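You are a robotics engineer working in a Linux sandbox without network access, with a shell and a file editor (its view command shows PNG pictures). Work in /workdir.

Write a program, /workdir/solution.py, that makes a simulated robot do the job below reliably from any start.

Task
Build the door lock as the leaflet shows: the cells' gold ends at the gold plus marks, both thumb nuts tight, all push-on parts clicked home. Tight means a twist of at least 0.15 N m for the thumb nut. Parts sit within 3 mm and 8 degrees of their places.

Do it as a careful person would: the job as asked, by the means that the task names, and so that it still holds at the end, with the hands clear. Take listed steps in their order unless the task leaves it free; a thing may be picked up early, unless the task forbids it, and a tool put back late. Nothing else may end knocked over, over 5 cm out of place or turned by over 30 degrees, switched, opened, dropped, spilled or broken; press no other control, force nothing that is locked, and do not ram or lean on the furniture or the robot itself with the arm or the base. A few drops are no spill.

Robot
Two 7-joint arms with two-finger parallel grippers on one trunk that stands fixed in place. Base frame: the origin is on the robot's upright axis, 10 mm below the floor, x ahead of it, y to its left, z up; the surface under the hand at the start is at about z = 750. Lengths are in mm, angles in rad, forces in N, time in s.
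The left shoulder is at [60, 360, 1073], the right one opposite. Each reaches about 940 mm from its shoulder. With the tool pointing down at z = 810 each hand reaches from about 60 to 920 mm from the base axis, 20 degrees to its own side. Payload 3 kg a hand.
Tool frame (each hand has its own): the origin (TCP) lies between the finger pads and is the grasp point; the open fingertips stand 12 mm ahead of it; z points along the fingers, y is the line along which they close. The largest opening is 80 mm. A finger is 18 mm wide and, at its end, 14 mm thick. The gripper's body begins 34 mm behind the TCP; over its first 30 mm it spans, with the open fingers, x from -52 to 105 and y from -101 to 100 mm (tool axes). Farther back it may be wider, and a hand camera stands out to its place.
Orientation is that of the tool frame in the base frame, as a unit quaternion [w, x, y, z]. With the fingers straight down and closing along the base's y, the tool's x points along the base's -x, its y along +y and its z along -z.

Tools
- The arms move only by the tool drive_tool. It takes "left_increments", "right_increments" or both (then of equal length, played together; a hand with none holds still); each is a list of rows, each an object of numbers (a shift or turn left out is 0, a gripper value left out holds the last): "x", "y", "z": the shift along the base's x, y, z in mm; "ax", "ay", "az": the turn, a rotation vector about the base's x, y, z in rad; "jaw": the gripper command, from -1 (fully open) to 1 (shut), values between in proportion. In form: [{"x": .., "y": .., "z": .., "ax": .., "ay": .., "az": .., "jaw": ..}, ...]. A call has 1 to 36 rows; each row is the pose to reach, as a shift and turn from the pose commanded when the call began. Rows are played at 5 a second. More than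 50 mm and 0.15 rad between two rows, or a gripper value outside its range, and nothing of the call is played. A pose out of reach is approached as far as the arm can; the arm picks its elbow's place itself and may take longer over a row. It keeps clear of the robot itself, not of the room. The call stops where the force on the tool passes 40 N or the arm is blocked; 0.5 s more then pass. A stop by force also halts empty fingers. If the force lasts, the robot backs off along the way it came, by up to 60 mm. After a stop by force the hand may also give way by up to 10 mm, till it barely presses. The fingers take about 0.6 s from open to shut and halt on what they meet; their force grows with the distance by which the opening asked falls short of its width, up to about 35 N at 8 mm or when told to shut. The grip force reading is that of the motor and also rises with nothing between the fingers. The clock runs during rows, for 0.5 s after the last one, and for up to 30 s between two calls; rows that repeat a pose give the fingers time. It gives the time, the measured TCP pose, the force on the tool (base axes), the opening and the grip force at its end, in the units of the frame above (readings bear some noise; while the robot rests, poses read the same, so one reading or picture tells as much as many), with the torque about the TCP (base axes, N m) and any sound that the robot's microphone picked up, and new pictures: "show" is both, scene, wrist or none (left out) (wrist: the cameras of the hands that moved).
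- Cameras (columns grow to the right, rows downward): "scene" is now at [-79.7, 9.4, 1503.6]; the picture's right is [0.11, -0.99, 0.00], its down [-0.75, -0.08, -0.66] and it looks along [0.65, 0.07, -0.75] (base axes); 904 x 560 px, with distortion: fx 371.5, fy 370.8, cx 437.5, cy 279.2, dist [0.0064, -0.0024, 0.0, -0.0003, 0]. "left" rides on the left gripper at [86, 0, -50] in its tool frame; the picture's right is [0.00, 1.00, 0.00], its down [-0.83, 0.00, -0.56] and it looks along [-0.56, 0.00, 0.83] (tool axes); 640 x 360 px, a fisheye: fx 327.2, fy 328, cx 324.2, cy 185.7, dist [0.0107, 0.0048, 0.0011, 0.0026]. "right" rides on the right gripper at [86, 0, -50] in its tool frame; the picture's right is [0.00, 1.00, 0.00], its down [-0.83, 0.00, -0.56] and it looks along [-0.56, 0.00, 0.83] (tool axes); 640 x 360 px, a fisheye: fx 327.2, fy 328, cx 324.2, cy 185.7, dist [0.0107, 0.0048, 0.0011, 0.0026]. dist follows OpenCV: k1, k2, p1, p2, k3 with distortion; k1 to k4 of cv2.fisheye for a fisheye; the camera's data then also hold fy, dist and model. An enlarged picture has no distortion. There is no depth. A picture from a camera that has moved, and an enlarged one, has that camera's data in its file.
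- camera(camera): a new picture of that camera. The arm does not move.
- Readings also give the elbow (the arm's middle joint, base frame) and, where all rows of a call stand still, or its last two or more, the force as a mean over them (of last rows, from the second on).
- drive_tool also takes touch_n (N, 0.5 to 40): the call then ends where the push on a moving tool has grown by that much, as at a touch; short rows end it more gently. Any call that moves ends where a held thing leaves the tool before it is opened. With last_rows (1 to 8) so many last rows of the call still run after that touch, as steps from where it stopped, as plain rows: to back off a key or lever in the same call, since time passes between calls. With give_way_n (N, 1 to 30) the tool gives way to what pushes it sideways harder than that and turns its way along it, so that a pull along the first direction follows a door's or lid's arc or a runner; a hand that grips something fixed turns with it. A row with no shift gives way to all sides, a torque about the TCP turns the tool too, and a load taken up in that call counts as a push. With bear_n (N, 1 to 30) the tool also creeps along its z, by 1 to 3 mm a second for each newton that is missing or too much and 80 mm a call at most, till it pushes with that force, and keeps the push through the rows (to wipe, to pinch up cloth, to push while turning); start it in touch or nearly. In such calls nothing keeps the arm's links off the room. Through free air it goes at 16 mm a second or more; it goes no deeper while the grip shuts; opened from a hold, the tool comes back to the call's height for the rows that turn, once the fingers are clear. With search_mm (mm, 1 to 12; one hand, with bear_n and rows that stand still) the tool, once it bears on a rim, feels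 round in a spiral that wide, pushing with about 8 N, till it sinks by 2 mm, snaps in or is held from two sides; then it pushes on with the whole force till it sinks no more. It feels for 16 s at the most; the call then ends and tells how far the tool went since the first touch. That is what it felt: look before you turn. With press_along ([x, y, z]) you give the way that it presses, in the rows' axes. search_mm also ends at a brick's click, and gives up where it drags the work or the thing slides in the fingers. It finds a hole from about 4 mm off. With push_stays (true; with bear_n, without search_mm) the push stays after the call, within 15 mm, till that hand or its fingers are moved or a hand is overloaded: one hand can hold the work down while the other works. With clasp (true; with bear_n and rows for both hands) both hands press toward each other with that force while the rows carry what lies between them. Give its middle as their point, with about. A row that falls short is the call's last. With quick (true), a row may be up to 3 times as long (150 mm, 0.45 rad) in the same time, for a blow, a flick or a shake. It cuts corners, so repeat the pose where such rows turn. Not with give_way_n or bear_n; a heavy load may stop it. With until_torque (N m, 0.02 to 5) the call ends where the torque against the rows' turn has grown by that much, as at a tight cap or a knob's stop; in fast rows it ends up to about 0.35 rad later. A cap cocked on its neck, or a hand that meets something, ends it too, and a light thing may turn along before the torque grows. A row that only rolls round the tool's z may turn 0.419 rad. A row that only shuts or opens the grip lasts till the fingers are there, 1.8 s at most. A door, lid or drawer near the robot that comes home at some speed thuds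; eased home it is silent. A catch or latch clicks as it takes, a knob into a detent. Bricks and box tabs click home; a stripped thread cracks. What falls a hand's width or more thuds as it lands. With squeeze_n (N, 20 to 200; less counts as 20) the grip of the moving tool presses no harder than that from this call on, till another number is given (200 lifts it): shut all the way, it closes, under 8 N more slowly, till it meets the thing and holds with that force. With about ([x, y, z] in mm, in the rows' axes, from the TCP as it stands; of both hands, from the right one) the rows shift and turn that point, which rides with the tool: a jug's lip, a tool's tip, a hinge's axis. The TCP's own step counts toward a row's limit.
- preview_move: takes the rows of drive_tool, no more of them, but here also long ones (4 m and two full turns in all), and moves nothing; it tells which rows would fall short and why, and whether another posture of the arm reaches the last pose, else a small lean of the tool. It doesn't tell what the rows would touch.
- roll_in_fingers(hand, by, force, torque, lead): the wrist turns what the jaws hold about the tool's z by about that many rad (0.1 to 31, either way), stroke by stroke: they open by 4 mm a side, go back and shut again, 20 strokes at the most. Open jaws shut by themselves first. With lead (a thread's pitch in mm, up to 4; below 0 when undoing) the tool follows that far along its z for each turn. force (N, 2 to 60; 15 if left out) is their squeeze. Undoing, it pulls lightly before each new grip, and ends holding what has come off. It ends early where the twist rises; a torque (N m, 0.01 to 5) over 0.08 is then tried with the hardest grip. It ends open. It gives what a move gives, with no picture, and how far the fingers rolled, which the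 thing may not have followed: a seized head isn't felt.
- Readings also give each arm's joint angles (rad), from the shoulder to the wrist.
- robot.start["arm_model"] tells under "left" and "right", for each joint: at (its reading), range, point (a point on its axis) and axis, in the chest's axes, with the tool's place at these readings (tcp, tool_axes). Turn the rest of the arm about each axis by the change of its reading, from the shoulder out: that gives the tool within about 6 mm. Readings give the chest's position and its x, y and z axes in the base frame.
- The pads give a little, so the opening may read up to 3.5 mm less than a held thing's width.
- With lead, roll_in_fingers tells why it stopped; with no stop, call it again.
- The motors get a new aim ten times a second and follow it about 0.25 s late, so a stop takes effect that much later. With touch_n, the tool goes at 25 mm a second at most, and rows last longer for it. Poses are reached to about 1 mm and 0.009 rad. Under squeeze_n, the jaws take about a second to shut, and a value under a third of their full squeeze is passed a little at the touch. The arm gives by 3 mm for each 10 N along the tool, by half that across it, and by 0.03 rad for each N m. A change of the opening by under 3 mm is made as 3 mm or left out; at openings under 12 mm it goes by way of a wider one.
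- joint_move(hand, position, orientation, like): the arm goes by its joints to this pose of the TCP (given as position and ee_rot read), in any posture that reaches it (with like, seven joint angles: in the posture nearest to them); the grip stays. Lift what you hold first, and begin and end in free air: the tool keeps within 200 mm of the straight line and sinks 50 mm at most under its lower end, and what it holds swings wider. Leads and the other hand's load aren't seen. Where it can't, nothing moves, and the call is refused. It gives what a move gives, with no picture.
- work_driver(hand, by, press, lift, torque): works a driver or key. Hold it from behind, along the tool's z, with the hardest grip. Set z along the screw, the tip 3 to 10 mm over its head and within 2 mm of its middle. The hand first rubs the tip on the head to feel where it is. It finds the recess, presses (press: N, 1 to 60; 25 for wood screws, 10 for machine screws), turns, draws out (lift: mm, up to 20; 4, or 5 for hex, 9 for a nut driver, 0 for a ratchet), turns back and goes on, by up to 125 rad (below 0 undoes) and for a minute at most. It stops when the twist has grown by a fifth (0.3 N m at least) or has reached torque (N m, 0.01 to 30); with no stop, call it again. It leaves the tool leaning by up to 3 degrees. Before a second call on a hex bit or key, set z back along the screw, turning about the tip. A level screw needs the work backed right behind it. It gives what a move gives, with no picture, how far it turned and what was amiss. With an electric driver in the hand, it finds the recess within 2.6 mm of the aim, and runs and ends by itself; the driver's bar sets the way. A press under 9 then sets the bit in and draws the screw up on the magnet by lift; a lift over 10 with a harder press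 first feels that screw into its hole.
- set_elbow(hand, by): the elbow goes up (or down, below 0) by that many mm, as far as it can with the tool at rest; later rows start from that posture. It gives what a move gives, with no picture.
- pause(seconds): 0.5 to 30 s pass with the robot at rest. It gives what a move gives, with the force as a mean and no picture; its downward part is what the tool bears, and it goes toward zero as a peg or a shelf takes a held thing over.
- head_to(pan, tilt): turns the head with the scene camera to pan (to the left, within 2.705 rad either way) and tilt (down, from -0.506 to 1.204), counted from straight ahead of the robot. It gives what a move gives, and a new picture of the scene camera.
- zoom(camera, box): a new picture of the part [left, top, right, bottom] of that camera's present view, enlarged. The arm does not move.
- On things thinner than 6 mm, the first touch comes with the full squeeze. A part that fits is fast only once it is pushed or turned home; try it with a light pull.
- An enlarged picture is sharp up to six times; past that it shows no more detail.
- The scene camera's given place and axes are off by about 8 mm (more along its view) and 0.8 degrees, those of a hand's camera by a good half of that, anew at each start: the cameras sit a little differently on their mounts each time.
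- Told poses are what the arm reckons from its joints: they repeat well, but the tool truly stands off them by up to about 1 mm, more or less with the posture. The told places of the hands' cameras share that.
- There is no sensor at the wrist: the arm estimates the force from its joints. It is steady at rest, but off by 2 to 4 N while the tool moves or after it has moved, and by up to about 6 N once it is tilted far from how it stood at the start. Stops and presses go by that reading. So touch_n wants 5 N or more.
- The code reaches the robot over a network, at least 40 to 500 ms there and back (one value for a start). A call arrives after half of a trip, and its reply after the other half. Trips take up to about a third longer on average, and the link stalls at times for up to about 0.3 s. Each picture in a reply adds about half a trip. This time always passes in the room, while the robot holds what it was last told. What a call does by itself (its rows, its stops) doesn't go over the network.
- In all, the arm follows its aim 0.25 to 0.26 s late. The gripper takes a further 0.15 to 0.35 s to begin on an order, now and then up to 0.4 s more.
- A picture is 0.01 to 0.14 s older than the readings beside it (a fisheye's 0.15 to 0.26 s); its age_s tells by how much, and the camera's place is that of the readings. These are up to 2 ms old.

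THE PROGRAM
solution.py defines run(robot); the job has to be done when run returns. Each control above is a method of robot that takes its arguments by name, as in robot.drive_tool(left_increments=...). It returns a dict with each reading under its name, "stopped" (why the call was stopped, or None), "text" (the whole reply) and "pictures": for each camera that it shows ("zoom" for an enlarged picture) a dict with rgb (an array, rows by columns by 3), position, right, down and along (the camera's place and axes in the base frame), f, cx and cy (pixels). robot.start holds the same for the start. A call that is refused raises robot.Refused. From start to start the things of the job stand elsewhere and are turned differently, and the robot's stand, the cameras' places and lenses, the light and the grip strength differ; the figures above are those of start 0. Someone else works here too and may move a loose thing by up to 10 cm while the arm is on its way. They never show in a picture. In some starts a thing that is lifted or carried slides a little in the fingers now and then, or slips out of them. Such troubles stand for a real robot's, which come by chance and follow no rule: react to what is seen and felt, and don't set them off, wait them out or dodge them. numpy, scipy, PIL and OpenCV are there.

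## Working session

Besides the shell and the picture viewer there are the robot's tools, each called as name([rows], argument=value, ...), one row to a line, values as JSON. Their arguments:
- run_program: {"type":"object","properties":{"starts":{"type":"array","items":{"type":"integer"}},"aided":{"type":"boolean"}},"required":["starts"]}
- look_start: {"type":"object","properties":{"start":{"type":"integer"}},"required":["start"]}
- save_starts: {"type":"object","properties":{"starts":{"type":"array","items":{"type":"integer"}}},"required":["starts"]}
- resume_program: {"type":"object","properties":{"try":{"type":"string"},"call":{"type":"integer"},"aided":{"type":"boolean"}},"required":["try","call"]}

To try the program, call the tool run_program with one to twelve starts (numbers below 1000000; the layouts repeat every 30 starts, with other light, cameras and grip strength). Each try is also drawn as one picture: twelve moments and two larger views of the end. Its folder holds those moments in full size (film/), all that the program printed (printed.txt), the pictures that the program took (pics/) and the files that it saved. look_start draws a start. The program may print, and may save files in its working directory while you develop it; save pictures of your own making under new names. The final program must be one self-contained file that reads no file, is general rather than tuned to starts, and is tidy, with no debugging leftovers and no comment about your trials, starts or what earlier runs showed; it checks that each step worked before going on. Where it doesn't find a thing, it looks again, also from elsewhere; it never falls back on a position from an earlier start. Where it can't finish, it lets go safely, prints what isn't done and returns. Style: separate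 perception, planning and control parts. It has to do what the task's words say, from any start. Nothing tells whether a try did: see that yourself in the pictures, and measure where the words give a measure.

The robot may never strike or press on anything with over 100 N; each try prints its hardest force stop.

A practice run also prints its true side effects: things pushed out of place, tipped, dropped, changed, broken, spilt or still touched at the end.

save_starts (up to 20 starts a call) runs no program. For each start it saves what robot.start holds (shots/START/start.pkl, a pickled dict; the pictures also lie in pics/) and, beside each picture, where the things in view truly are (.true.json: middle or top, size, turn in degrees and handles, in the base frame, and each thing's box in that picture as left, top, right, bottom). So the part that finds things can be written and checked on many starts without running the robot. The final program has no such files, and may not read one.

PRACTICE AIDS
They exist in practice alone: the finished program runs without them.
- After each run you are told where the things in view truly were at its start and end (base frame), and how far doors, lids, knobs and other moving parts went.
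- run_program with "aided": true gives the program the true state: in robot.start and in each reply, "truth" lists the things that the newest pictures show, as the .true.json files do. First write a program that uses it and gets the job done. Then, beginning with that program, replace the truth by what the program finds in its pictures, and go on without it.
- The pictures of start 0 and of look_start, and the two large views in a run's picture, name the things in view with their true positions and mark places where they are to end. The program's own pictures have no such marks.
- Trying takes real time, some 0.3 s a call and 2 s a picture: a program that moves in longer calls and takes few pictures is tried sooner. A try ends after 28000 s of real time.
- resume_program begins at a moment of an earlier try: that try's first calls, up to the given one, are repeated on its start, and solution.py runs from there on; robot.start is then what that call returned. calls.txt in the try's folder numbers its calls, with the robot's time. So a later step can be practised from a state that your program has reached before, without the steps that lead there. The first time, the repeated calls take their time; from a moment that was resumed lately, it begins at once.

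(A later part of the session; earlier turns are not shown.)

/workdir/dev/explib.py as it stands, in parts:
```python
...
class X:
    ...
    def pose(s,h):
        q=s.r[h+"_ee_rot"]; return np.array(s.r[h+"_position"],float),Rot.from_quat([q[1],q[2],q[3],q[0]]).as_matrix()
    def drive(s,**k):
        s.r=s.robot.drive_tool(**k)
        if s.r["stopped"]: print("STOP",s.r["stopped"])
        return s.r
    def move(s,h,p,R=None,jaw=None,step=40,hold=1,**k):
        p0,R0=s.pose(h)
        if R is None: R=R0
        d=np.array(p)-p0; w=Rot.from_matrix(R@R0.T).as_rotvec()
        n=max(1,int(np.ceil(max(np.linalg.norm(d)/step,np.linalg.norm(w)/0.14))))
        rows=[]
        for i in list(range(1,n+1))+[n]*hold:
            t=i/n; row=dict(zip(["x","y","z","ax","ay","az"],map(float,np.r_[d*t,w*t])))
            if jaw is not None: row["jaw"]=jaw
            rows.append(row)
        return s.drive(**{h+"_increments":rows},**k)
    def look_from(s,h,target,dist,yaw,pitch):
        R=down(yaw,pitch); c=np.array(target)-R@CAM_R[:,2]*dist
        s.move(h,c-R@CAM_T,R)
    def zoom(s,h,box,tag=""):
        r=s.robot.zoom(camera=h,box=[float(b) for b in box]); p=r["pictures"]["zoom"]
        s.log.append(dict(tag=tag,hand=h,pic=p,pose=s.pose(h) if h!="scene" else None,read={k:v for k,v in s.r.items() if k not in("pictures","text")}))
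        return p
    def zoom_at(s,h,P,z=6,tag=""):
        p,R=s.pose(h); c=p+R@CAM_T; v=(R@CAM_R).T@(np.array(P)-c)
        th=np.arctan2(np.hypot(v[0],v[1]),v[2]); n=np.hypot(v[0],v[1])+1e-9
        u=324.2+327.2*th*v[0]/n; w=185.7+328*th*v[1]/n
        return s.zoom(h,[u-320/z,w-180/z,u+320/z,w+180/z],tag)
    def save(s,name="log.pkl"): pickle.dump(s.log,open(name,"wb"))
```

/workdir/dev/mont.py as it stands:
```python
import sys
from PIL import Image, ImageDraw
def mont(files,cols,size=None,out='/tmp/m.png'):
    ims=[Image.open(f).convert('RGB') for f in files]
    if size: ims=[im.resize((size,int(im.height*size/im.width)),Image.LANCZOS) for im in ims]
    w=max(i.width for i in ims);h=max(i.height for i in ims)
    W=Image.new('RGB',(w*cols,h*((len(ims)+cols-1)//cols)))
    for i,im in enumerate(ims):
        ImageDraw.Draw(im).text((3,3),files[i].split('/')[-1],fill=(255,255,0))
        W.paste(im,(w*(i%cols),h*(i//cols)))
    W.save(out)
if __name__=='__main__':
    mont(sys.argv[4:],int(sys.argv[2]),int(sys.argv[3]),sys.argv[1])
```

View /tmp/a.png

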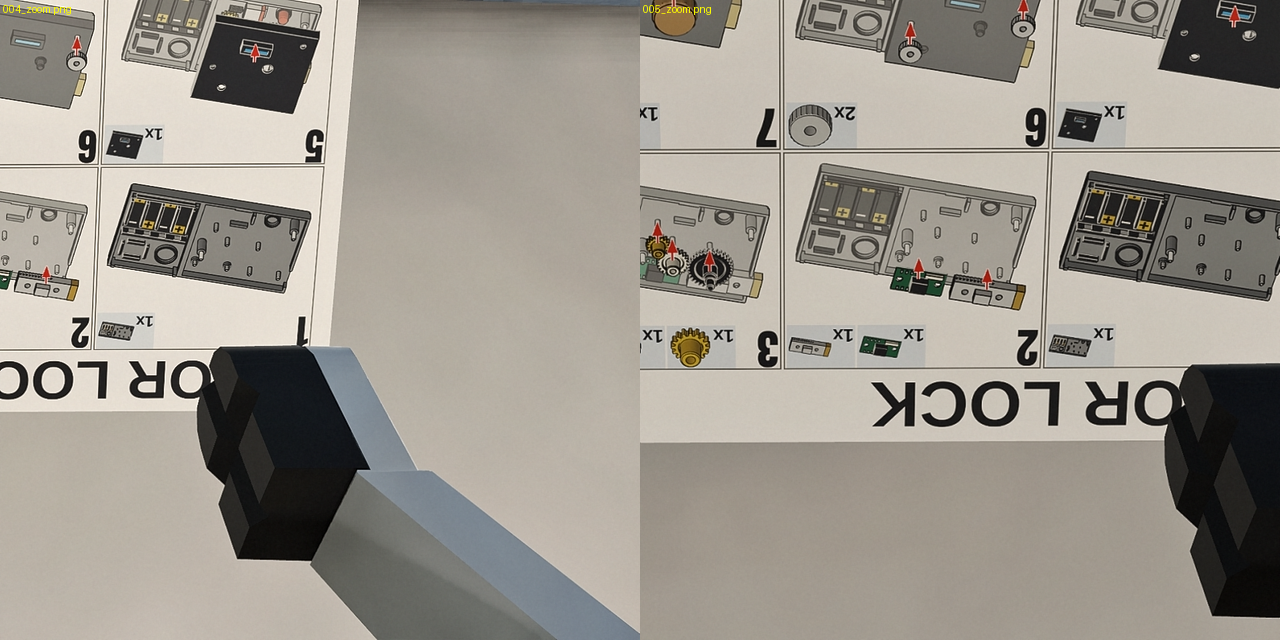

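View /tmp/b.png

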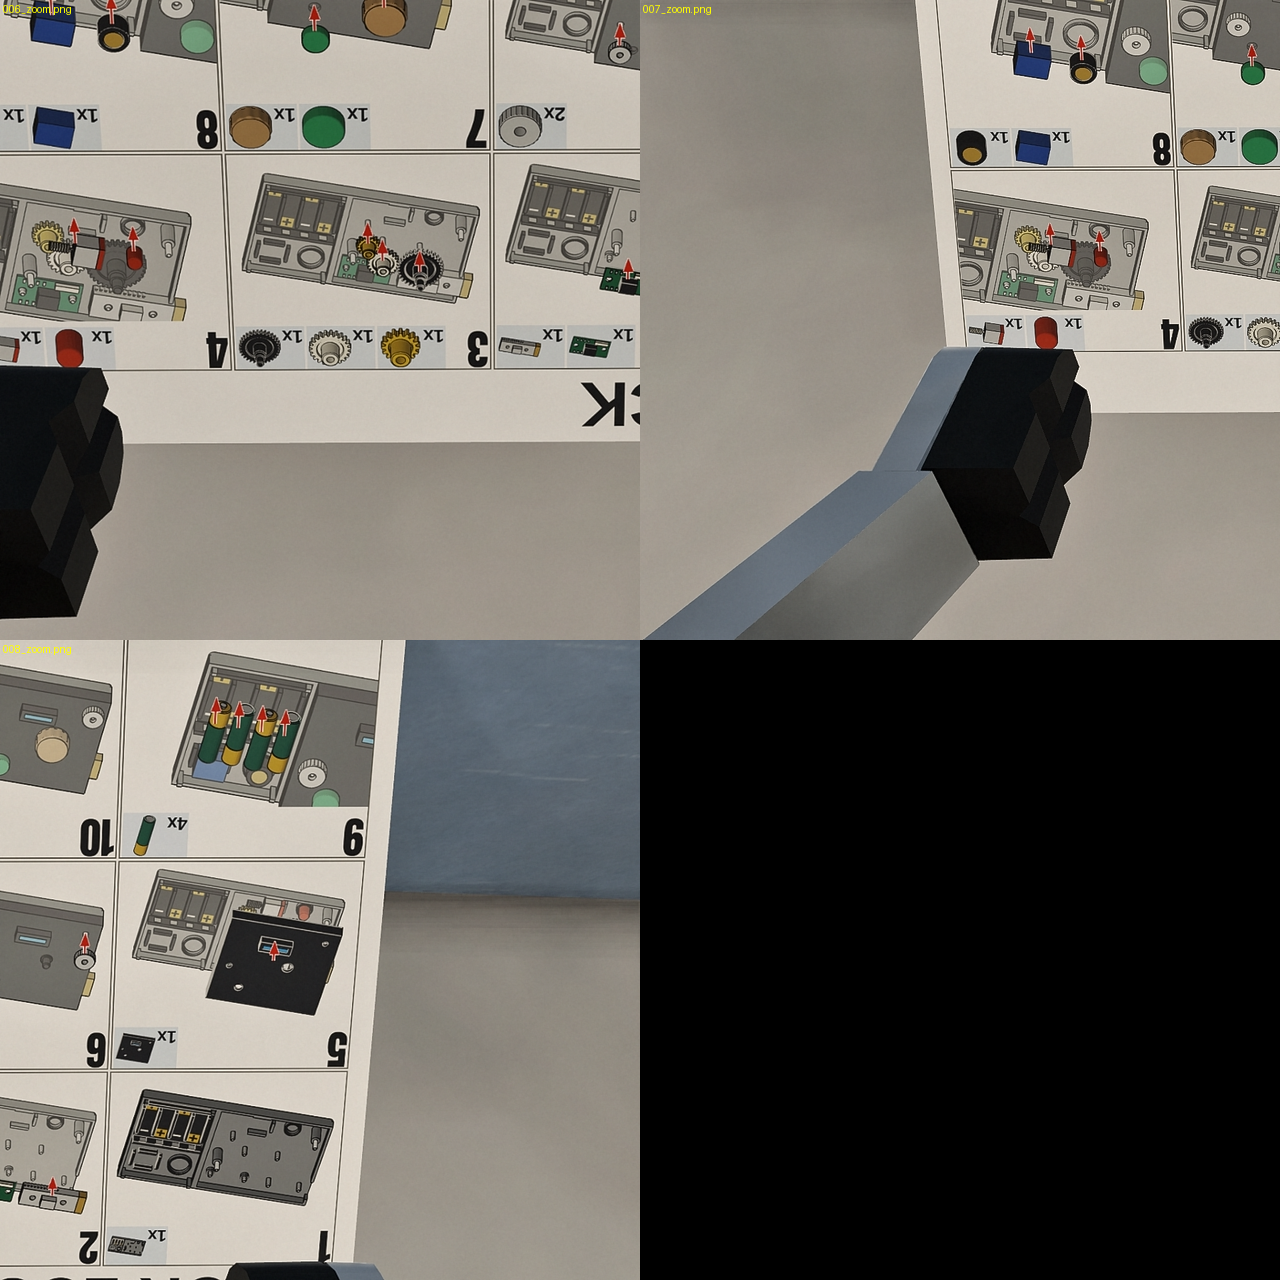

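View /tmp/c.png

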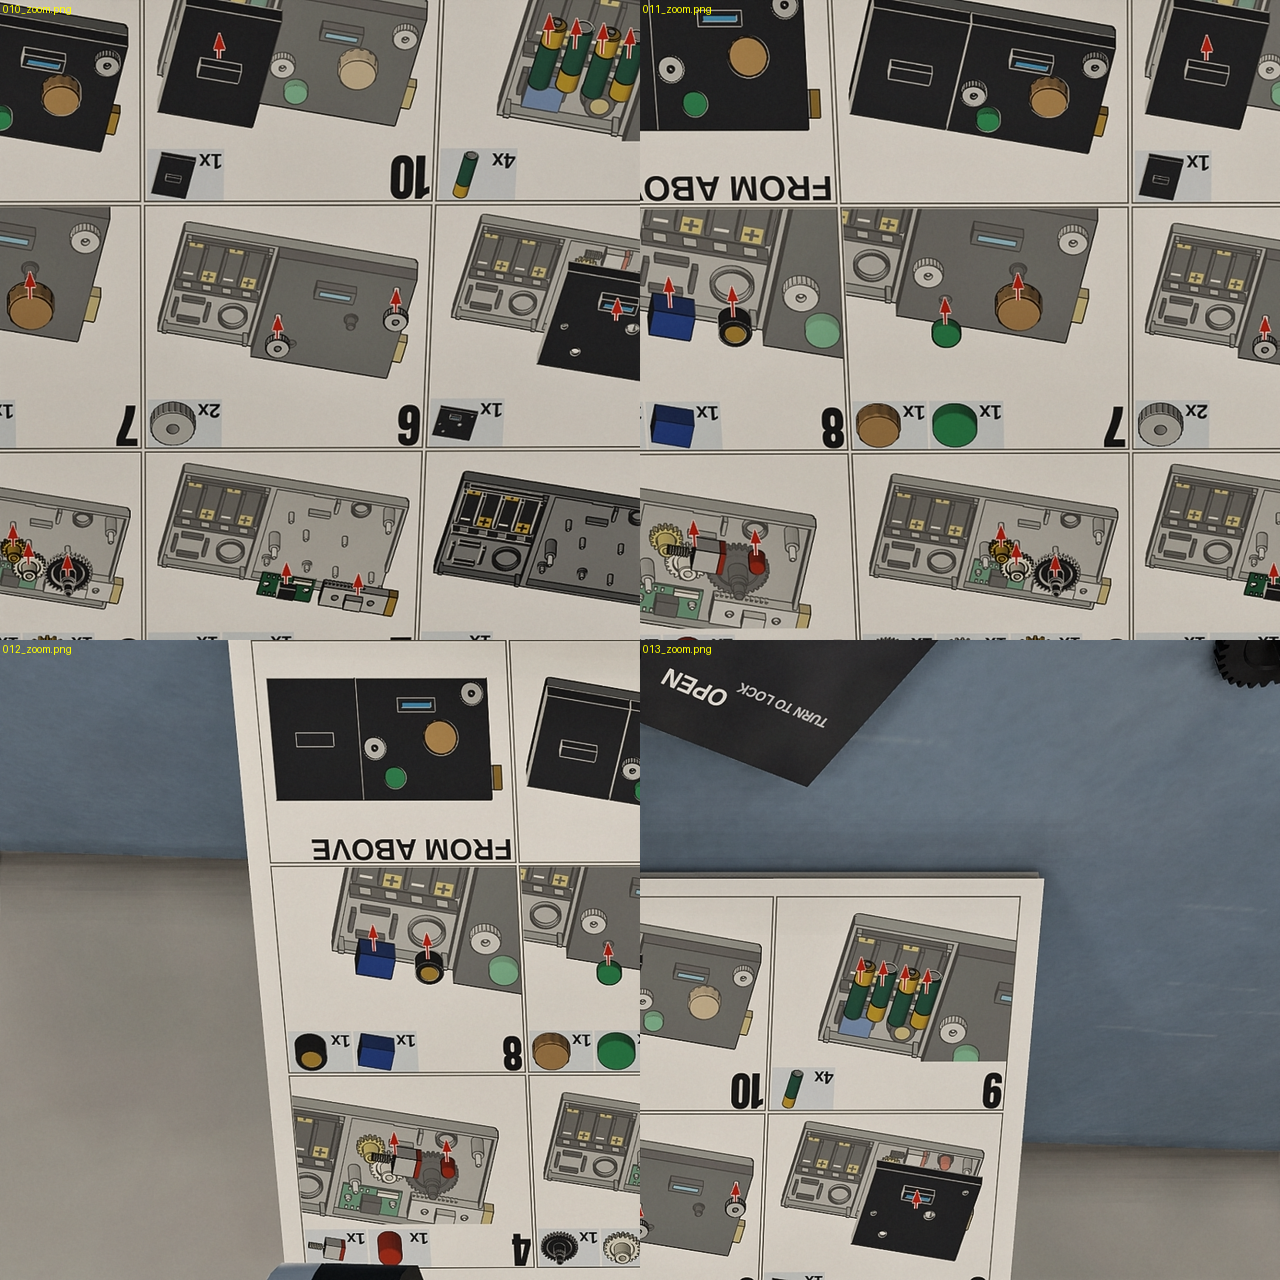

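```bash
cd /workdir && python3 -c "
import json,numpy as np
c=json.load(open('runs/003_start0/pics/009_zoom.json'))
for n,u,v in [('button',32,145),('relay',162,440),('buzzer',862,88),('block',880,325),('batcover',200,0)]:
    d=np.array(c['along'])+np.array(c['right'])*(u-c['cx'])/c['f']+np.array(c['down'])*(v-c['cy'])/c['f']
    p=np.array(c['position']); print(n,p+d*(757-p[2])/d[2])
"
cat > dev/e2.py << 'EOF'
def run(robot):
    x=X(robot)
    x.move("right",[464,-437,1092])
    L=dict(bolt=([707,404,759],90),black=([807,176,767],60),white=([685,266,758],45),yellow=([790,269,758],40),board=([526,430,755],65),motor=([514,277,757],55),sensor=([747,346,755],35))
    for n,(P,sz) in L.items():
        for yaw,pitch in ((0,-0.596),(0,0.3),(1.57,0.3),(-1.57,0.3)):
            d=190
            x.look_from("left",P,d,yaw,pitch)
            x.zoom_at("left",P,min(6,640/(327*sz*1.25/d)) if False else 640/(327*sz*1.25/d),tag=n)
    x.save()
EOF
cat dev/explib.py dev/e2.py > solution.py
```

```text
button [698.29278605 -94.47070389 757.        ]
relay [ 578.91579117 -131.50783582  757.        ]
buzzer [ 753.94570517 -359.56461416  757.        ]
block [ 648.75522709 -347.72590635  757.        ]
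batcover [ 772.87577963 -149.85666882  757.        ]
```

run_program(starts=[0])

```text
start 0: the program crashed; ended at 18 s after 11 calls; force stops 0; side effects: none; picture: runs/005_start0/film.png
truly, at the start (base frame, mm): door lock case middle [573.0, 105.0, 768.0], turned -66.0 degrees; steel deadbolt middle [707.0, 404.0, 759.0], turned 76.0 degrees; black spindle gear middle [807.0, 176.0, 767.0], turned 141.0 degrees; white drive gear middle [685.0, 266.0, 758.0], turned -77.0 degrees; yellow worm gear middle [790.0, 269.0, 758.0], turned -149.0 degrees; green circuit board middle [526.0, 430.0, 755.0], turned 6.0 degrees; gear cover middle [788.0, 0.0, 761.0], turned -114.0 degrees; penlight cell middle [678.0, -182.0, 760.0], turned -92.0 degrees; penlight cell middle [677.0, -214.0, 760.0], turned -92.0 degrees; penlight cell middle [676.0, -246.0, 760.0], turned -92.0 degrees; penlight cell middle [675.0, -278.0, 760.0], turned -92.0 degrees; small motor middle [514.0, 277.0, 757.0], turned -116.0 degrees; red heat sensor middle [747.0, 346.0, 755.0], turned -23.0 degrees; thumb nut middle [524.0, -30.0, 755.0], turned 90.0 degrees; thumb nut middle [404.0, -231.0, 755.0], turned -156.0 degrees; bronze knob middle [541.0, -398.0, 757.0], turned -139.0 degrees
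truly, at the end (base frame, mm): door lock case middle [573.0, 105.0, 768.0], turned -66.0 degrees; steel deadbolt middle [707.0, 404.0, 759.0], turned 76.0 degrees; black spindle gear middle [807.0, 176.0, 767.0], turned 141.0 degrees; white drive gear middle [685.0, 266.0, 758.0], turned -77.0 degrees; yellow worm gear middle [790.0, 269.0, 758.0], turned -149.0 degrees; green circuit board middle [526.0, 430.0, 755.0], turned 6.0 degrees; gear cover middle [788.0, 0.0, 761.0], turned -114.0 degrees; penlight cell middle [678.0, -182.0, 760.0], turned -92.0 degrees; penlight cell middle [677.0, -214.0, 760.0], turned -92.0 degrees; penlight cell middle [676.0, -246.0, 760.0], turned -92.0 degrees; penlight cell middle [675.0, -278.0, 760.0], turned -92.0 degrees; small motor middle [514.0, 277.0, 757.0], turned -116.0 degrees; red heat sensor middle [747.0, 346.0, 755.0], turned -23.0 degrees; thumb nut middle [524.0, -30.0, 755.0], turned 90.0 degrees; thumb nut middle [404.0, -231.0, 755.0], turned -156.0 degrees; bronze knob middle [541.0, -398.0, 757.0], turned -139.0 degrees
Traceback (most recent call last):
  File "solution.py", line 50, in run
    x.zoom_at("left",P,min(6,640/(327*sz*1.25/d)) if False else 640/(327*sz*1.25/d),tag=n)
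    ~~~~~~~~~^^^^^^^^^^^^^^^^^^^^^^^^^^^^^^^^^^^^^^^^^^^^^^^^^^^^^^^^^^^^^^^^^^^^^^^^^^^^^
  File "solution.py", line 40, in zoom_at
    return s.zoom(h,[u-320/z,w-180/z,u+320/z,w+180/z],tag)
           ~~~~~~^^^^^^^^^^^^^^^^^^^^^^^^^^^^^^^^^^^^^^^^^
  File "solution.py", line 33, in zoom
    r=s.robot.zoom(camera=h,box=[float(b) for b in box]); p=r["pictures"]["zoom"]
Refused: -17.209312464897955 is not a number from 0 to 360
```

```bash
cd /workdir && python3 - << 'EOF'
import re
s=open('dev/explib.py').read()
s=s.replace("return s.zoom(h,[u-320/z,w-180/z,u+320/z,w+180/z],tag)","""k=min(320/z,179); u=np.clip(u,k,640-k); w=np.clip(w,k,360-k)
        return s.zoom(h,[u-k,w-k,u+k,w+k],tag)""")
s=s.replace("""        return s.drive(**{h+"_increments":rows},**k)""","""        r=s.drive(**{h+"_increments":rows},**k)
        p1,R1=s.pose(h); e=np.linalg.norm(p1-p); a=Rot.from_matrix(R@R1.T).magnitude()
        if e>2 or a>0.02: print("short",h,np.round(p),round(e,1),round(a,3),r["text"][:300])
        return r""")
open('dev/explib.py','w').write(s)
EOF
cat > dev/e2.py << 'EOF'
def run(robot):
    x=X(robot)
    x.move("right",[464,-437,1092])
    L=dict(bolt=([707,404,759],90),black=([807,176,767],60),white=([685,266,758],45),yellow=([790,269,758],40),board=([526,430,755],65),motor=([514,277,757],55),sensor=([747,346,755],35))
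    for n,(P,sz) in L.items():
        for yaw,pitch in ((0,-0.3),(0,0.3),(1.3,0.3),(-1.57,0.3)):
            d=200
            x.look_from("left",P,d,yaw-0.2,pitch)
            x.zoom_at("left",P,640/(327*sz*1.25/d),tag=n)
    x.save()
EOF
cat dev/explib.py dev/e2.py > solution.py
```

```text
(no output)
```

run_program(starts=[0])

```text
start 0: the program ran to its end; ended at 101 s after 57 calls; force stops 0; side effects: none; picture: runs/006_start0/film.png
truly, at the start (base frame, mm): door lock case middle [573.0, 105.0, 768.0], turned -66.0 degrees; steel deadbolt middle [707.0, 404.0, 759.0], turned 76.0 degrees; black spindle gear middle [807.0, 176.0, 767.0], turned 141.0 degrees; white drive gear middle [685.0, 266.0, 758.0], turned -77.0 degrees; yellow worm gear middle [790.0, 269.0, 758.0], turned -149.0 degrees; green circuit board middle [526.0, 430.0, 755.0], turned 6.0 degrees; gear cover middle [788.0, 0.0, 761.0], turned -114.0 degrees; penlight cell middle [678.0, -182.0, 760.0], turned -92.0 degrees; penlight cell middle [677.0, -214.0, 760.0], turned -92.0 degrees; penlight cell middle [676.0, -246.0, 760.0], turned -92.0 degrees; penlight cell middle [675.0, -278.0, 760.0], turned -92.0 degrees; small motor middle [514.0, 277.0, 757.0], turned -116.0 degrees; red heat sensor middle [747.0, 346.0, 755.0], turned -23.0 degrees; thumb nut middle [524.0, -30.0, 755.0], turned 90.0 degrees; thumb nut middle [404.0, -231.0, 755.0], turned -156.0 degrees; bronze knob middle [541.0, -398.0, 757.0], turned -139.0 degrees
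truly, at the end (base frame, mm): door lock case middle [573.0, 105.0, 768.0], turned -66.0 degrees; steel deadbolt middle [707.0, 404.0, 759.0], turned 76.0 degrees; black spindle gear middle [807.0, 176.0, 767.0], turned 141.0 degrees; white drive gear middle [685.0, 266.0, 758.0], turned -77.0 degrees; yellow worm gear middle [790.0, 269.0, 758.0], turned -149.0 degrees; green circuit board middle [526.0, 430.0, 755.0], turned 6.0 degrees; gear cover middle [788.0, 0.0, 761.0], turned -114.0 degrees; penlight cell middle [678.0, -182.0, 760.0], turned -92.0 degrees; penlight cell middle [677.0, -214.0, 760.0], turned -92.0 degrees; penlight cell middle [676.0, -246.0, 760.0], turned -92.0 degrees; penlight cell middle [675.0, -278.0, 760.0], turned -92.0 degrees; small motor middle [514.0, 277.0, 757.0], turned -116.0 degrees; red heat sensor middle [747.0, 346.0, 755.0], turned -23.0 degrees; thumb nut middle [524.0, -30.0, 755.0], turned 90.0 degrees; thumb nut middle [404.0, -231.0, 755.0], turned -156.0 degrees; bronze knob middle [541.0, -398.0, 757.0], turned -139.0 degrees
short left [816. 174. 885.] 41.2 0.231 clock: 18.6
left_position: [801.4, 212.7, 882.6]
left_ee_rot: [-0.116, 0.207, 0.972, -0.005]
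left_ft_force: [-0.1, 0.0, 0.4]
left_moment: [-0.05, -0.02, -0.11]
left_width: 80.0
left_grasp_force: 0.1
left_joint angles: [0.145, 1.223, 0.148, 0.56, -0.127, 1.595, -0.194]
left_elbow: [379.9, 301.1, 1104
short left [732. 281. 861.] 2.3 0.007 clock: 49.7
left_position: [734.0, 279.7, 860.7]
left_ee_rot: [0.145, 0.098, 0.984, -0.015]
left_ft_force: [-0.4, -2.8, -0.1]
left_moment: [0.29, 0.14, 0.16]
left_width: 80.0
left_grasp_force: 0.1
left_joint angles: [-0.176, 0.599, 0.288, 1.923, -0.326, 0.363, 0.131]
left_elbow: [304.0, 380.1, 1289.
```

```bash
cd /workdir; python3 dev/mont.py /tmp/a.png 4 400 $(ls runs/006_start0/pics/*zoom.png | head -16);  python3 dev/mont.py /tmp/b.png 4 400 $(ls runs/006_start0/pics/*zoom.png | tail -12); ls runs/006_start0
```

```text
calls.txt
film
film.png
log.pkl
pics
printed.txt
solution.py
```

View /tmp/a.png

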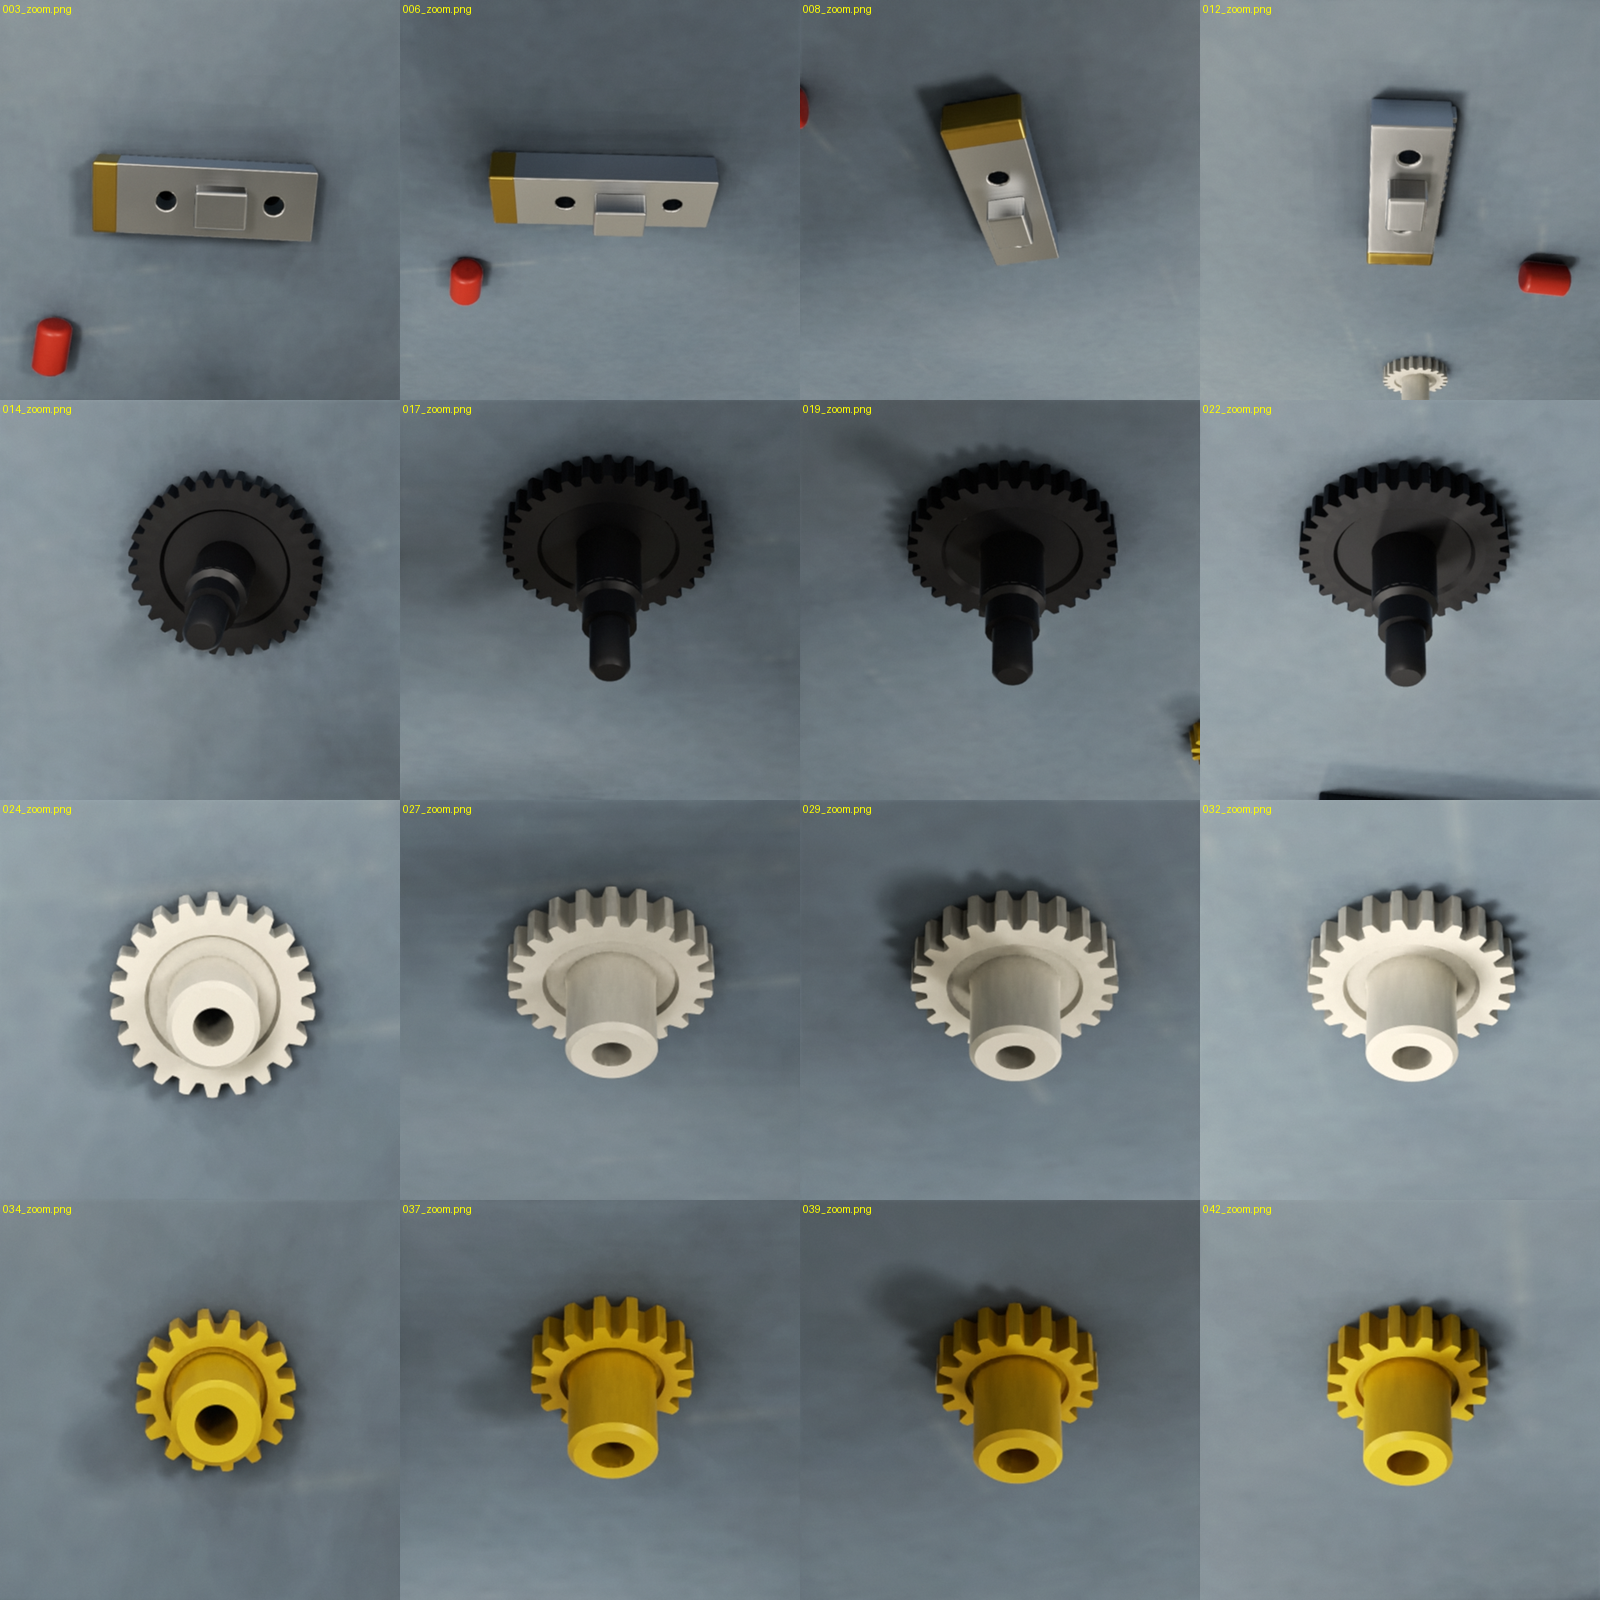

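View /tmp/b.png

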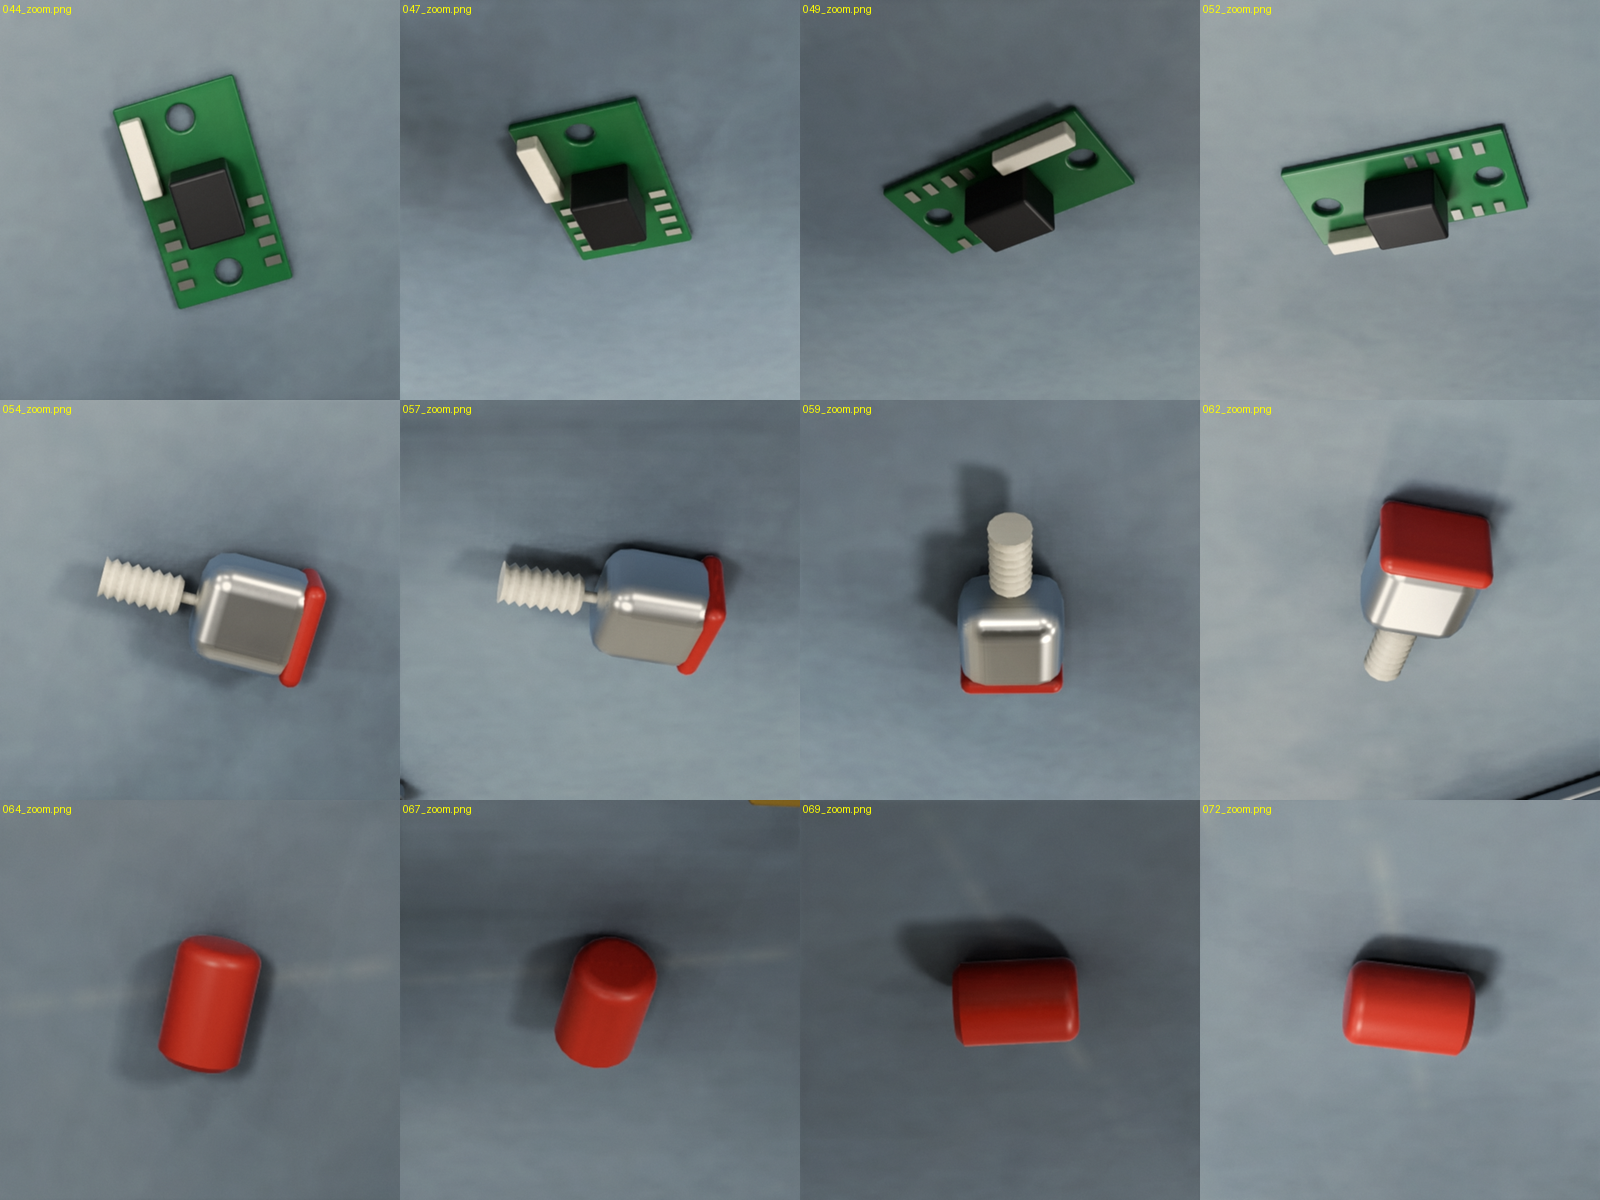

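```bash
cd /workdir && cat > dev/e3.py << 'EOF'
def run(robot):
    x=X(robot)
    x.move("left",[430,470,1045])
    L=dict(cover=([788,0,761],150,260),batcover=([800,-160,757],130,260),button=([695,-96,755],35,200),relay=([577,-133,757],40,200),cells=([677,-230,757],130,230),buzzer=([752,-362,757],35,200),block=([647,-350,757],55,200),knob=([541,-398,757],50,200),nut=([524,-30,755],35,200))
    for n,(P,sz,d) in L.items():
        for yaw,pitch in ((0,-0.2),(0,0.45),(1.3,0.3),(-1.3,0.3)):
            x.look_from("right",P,d,yaw+0.2,pitch)
            x.zoom_at("right",P,640/(327*sz*1.25/d),tag=n)
    x.save()
EOF
cat dev/explib.py dev/e3.py > solution.py
```

```text
(no output)
```

run_program(starts=[0])

```text
start 0: the program ran to its end; ended at 119 s after 73 calls; force stops 0; side effects: none; picture: runs/007_start0/film.png
truly, at the start (base frame, mm): door lock case middle [573.0, 105.0, 768.0], turned -66.0 degrees; steel deadbolt middle [707.0, 404.0, 759.0], turned 76.0 degrees; black spindle gear middle [807.0, 176.0, 767.0], turned 141.0 degrees; white drive gear middle [685.0, 266.0, 758.0], turned -77.0 degrees; yellow worm gear middle [790.0, 269.0, 758.0], turned -149.0 degrees; green circuit board middle [526.0, 430.0, 755.0], turned 6.0 degrees; gear cover middle [788.0, 0.0, 761.0], turned -114.0 degrees; penlight cell middle [678.0, -182.0, 760.0], turned -92.0 degrees; penlight cell middle [677.0, -214.0, 760.0], turned -92.0 degrees; penlight cell middle [676.0, -246.0, 760.0], turned -92.0 degrees; penlight cell middle [675.0, -278.0, 760.0], turned -92.0 degrees; small motor middle [514.0, 277.0, 757.0], turned -116.0 degrees; red heat sensor middle [747.0, 346.0, 755.0], turned -23.0 degrees; thumb nut middle [524.0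, -30.0, 755.0], turned 90.0 degrees; thumb nut middle [404.0, -231.0, 755.0], turned -156.0 degrees; bronze knob middle [541.0, -398.0, 757.0], turned -139.0 degrees
truly, at the end (base frame, mm): door lock case middle [573.0, 105.0, 768.0], turned -66.0 degrees; steel deadbolt middle [707.0, 404.0, 759.0], turned 76.0 degrees; black spindle gear middle [807.0, 176.0, 767.0], turned 141.0 degrees; white drive gear middle [685.0, 266.0, 758.0], turned -77.0 degrees; yellow worm gear middle [790.0, 269.0, 758.0], turned -149.0 degrees; green circuit board middle [526.0, 430.0, 755.0], turned 6.0 degrees; gear cover middle [788.0, 0.0, 761.0], turned -114.0 degrees; penlight cell middle [678.0, -182.0, 760.0], turned -92.0 degrees; penlight cell middle [677.0, -214.0, 760.0], turned -92.0 degrees; penlight cell middle [676.0, -246.0, 760.0], turned -92.0 degrees; penlight cell middle [675.0, -278.0, 760.0], turned -92.0 degrees; small motor middle [514.0, 277.0, 757.0], turned -116.0 degrees; red heat sensor middle [747.0, 346.0, 755.0], turned -23.0 degrees; thumb nut middle [524.0, -30.0, 755.0], turned 90.0 degrees; thumb nut middle [404.0, -231.0, 755.0], turned -156.0 degrees; bronze knob middle [541.0, -398.0, 757.0], turned -139.0 degrees
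short right [763.  -5. 935.] 25.6 0.027 clock: 4.5
left_position: [429.9, 470.2, 1044.9]
left_ee_rot: [-0.001, 0.0, 1.0, 0.0]
left_ft_force: [-0.1, -0.8, -0.5]
left_moment: [0.27, 0.02, -0.12]
left_width: 80.0
left_grasp_force: 0.0
left_joint angles: [-0.105, -0.475, -0.178, 2.613, -0.096, 1.0, -0.211]
left_elbow: [-12.9, 366.8, 1390.9]
r
short right [740.  95. 901.] 16.4 0.204 clock: 14.3
left_position: [429.9, 470.2, 1045.0]
left_ee_rot: [-0.001, 0.0, 1.0, 0.0]
left_ft_force: [-0.7, -1.7, 0.3]
left_moment: [0.2, -0.08, -0.04]
left_width: 80.0
left_grasp_force: 0.0
left_joint angles: [-0.105, -0.475, -0.178, 2.613, -0.096, 0.998, -0.211]
left_elbow: [-12.9, 366.8, 1390.9]
```

```bash
cd /workdir; R=runs/007_start0; python3 dev/mont.py /tmp/a.png 4 400 $(ls $R/pics/*zoom.png | head -20);  python3 dev/mont.py /tmp/b.png 4 400 $(ls $R/pics/*zoom.png | tail -16); ls $R
```

```text
calls.txt
film
film.png
log.pkl
pics
printed.txt
solution.py
```

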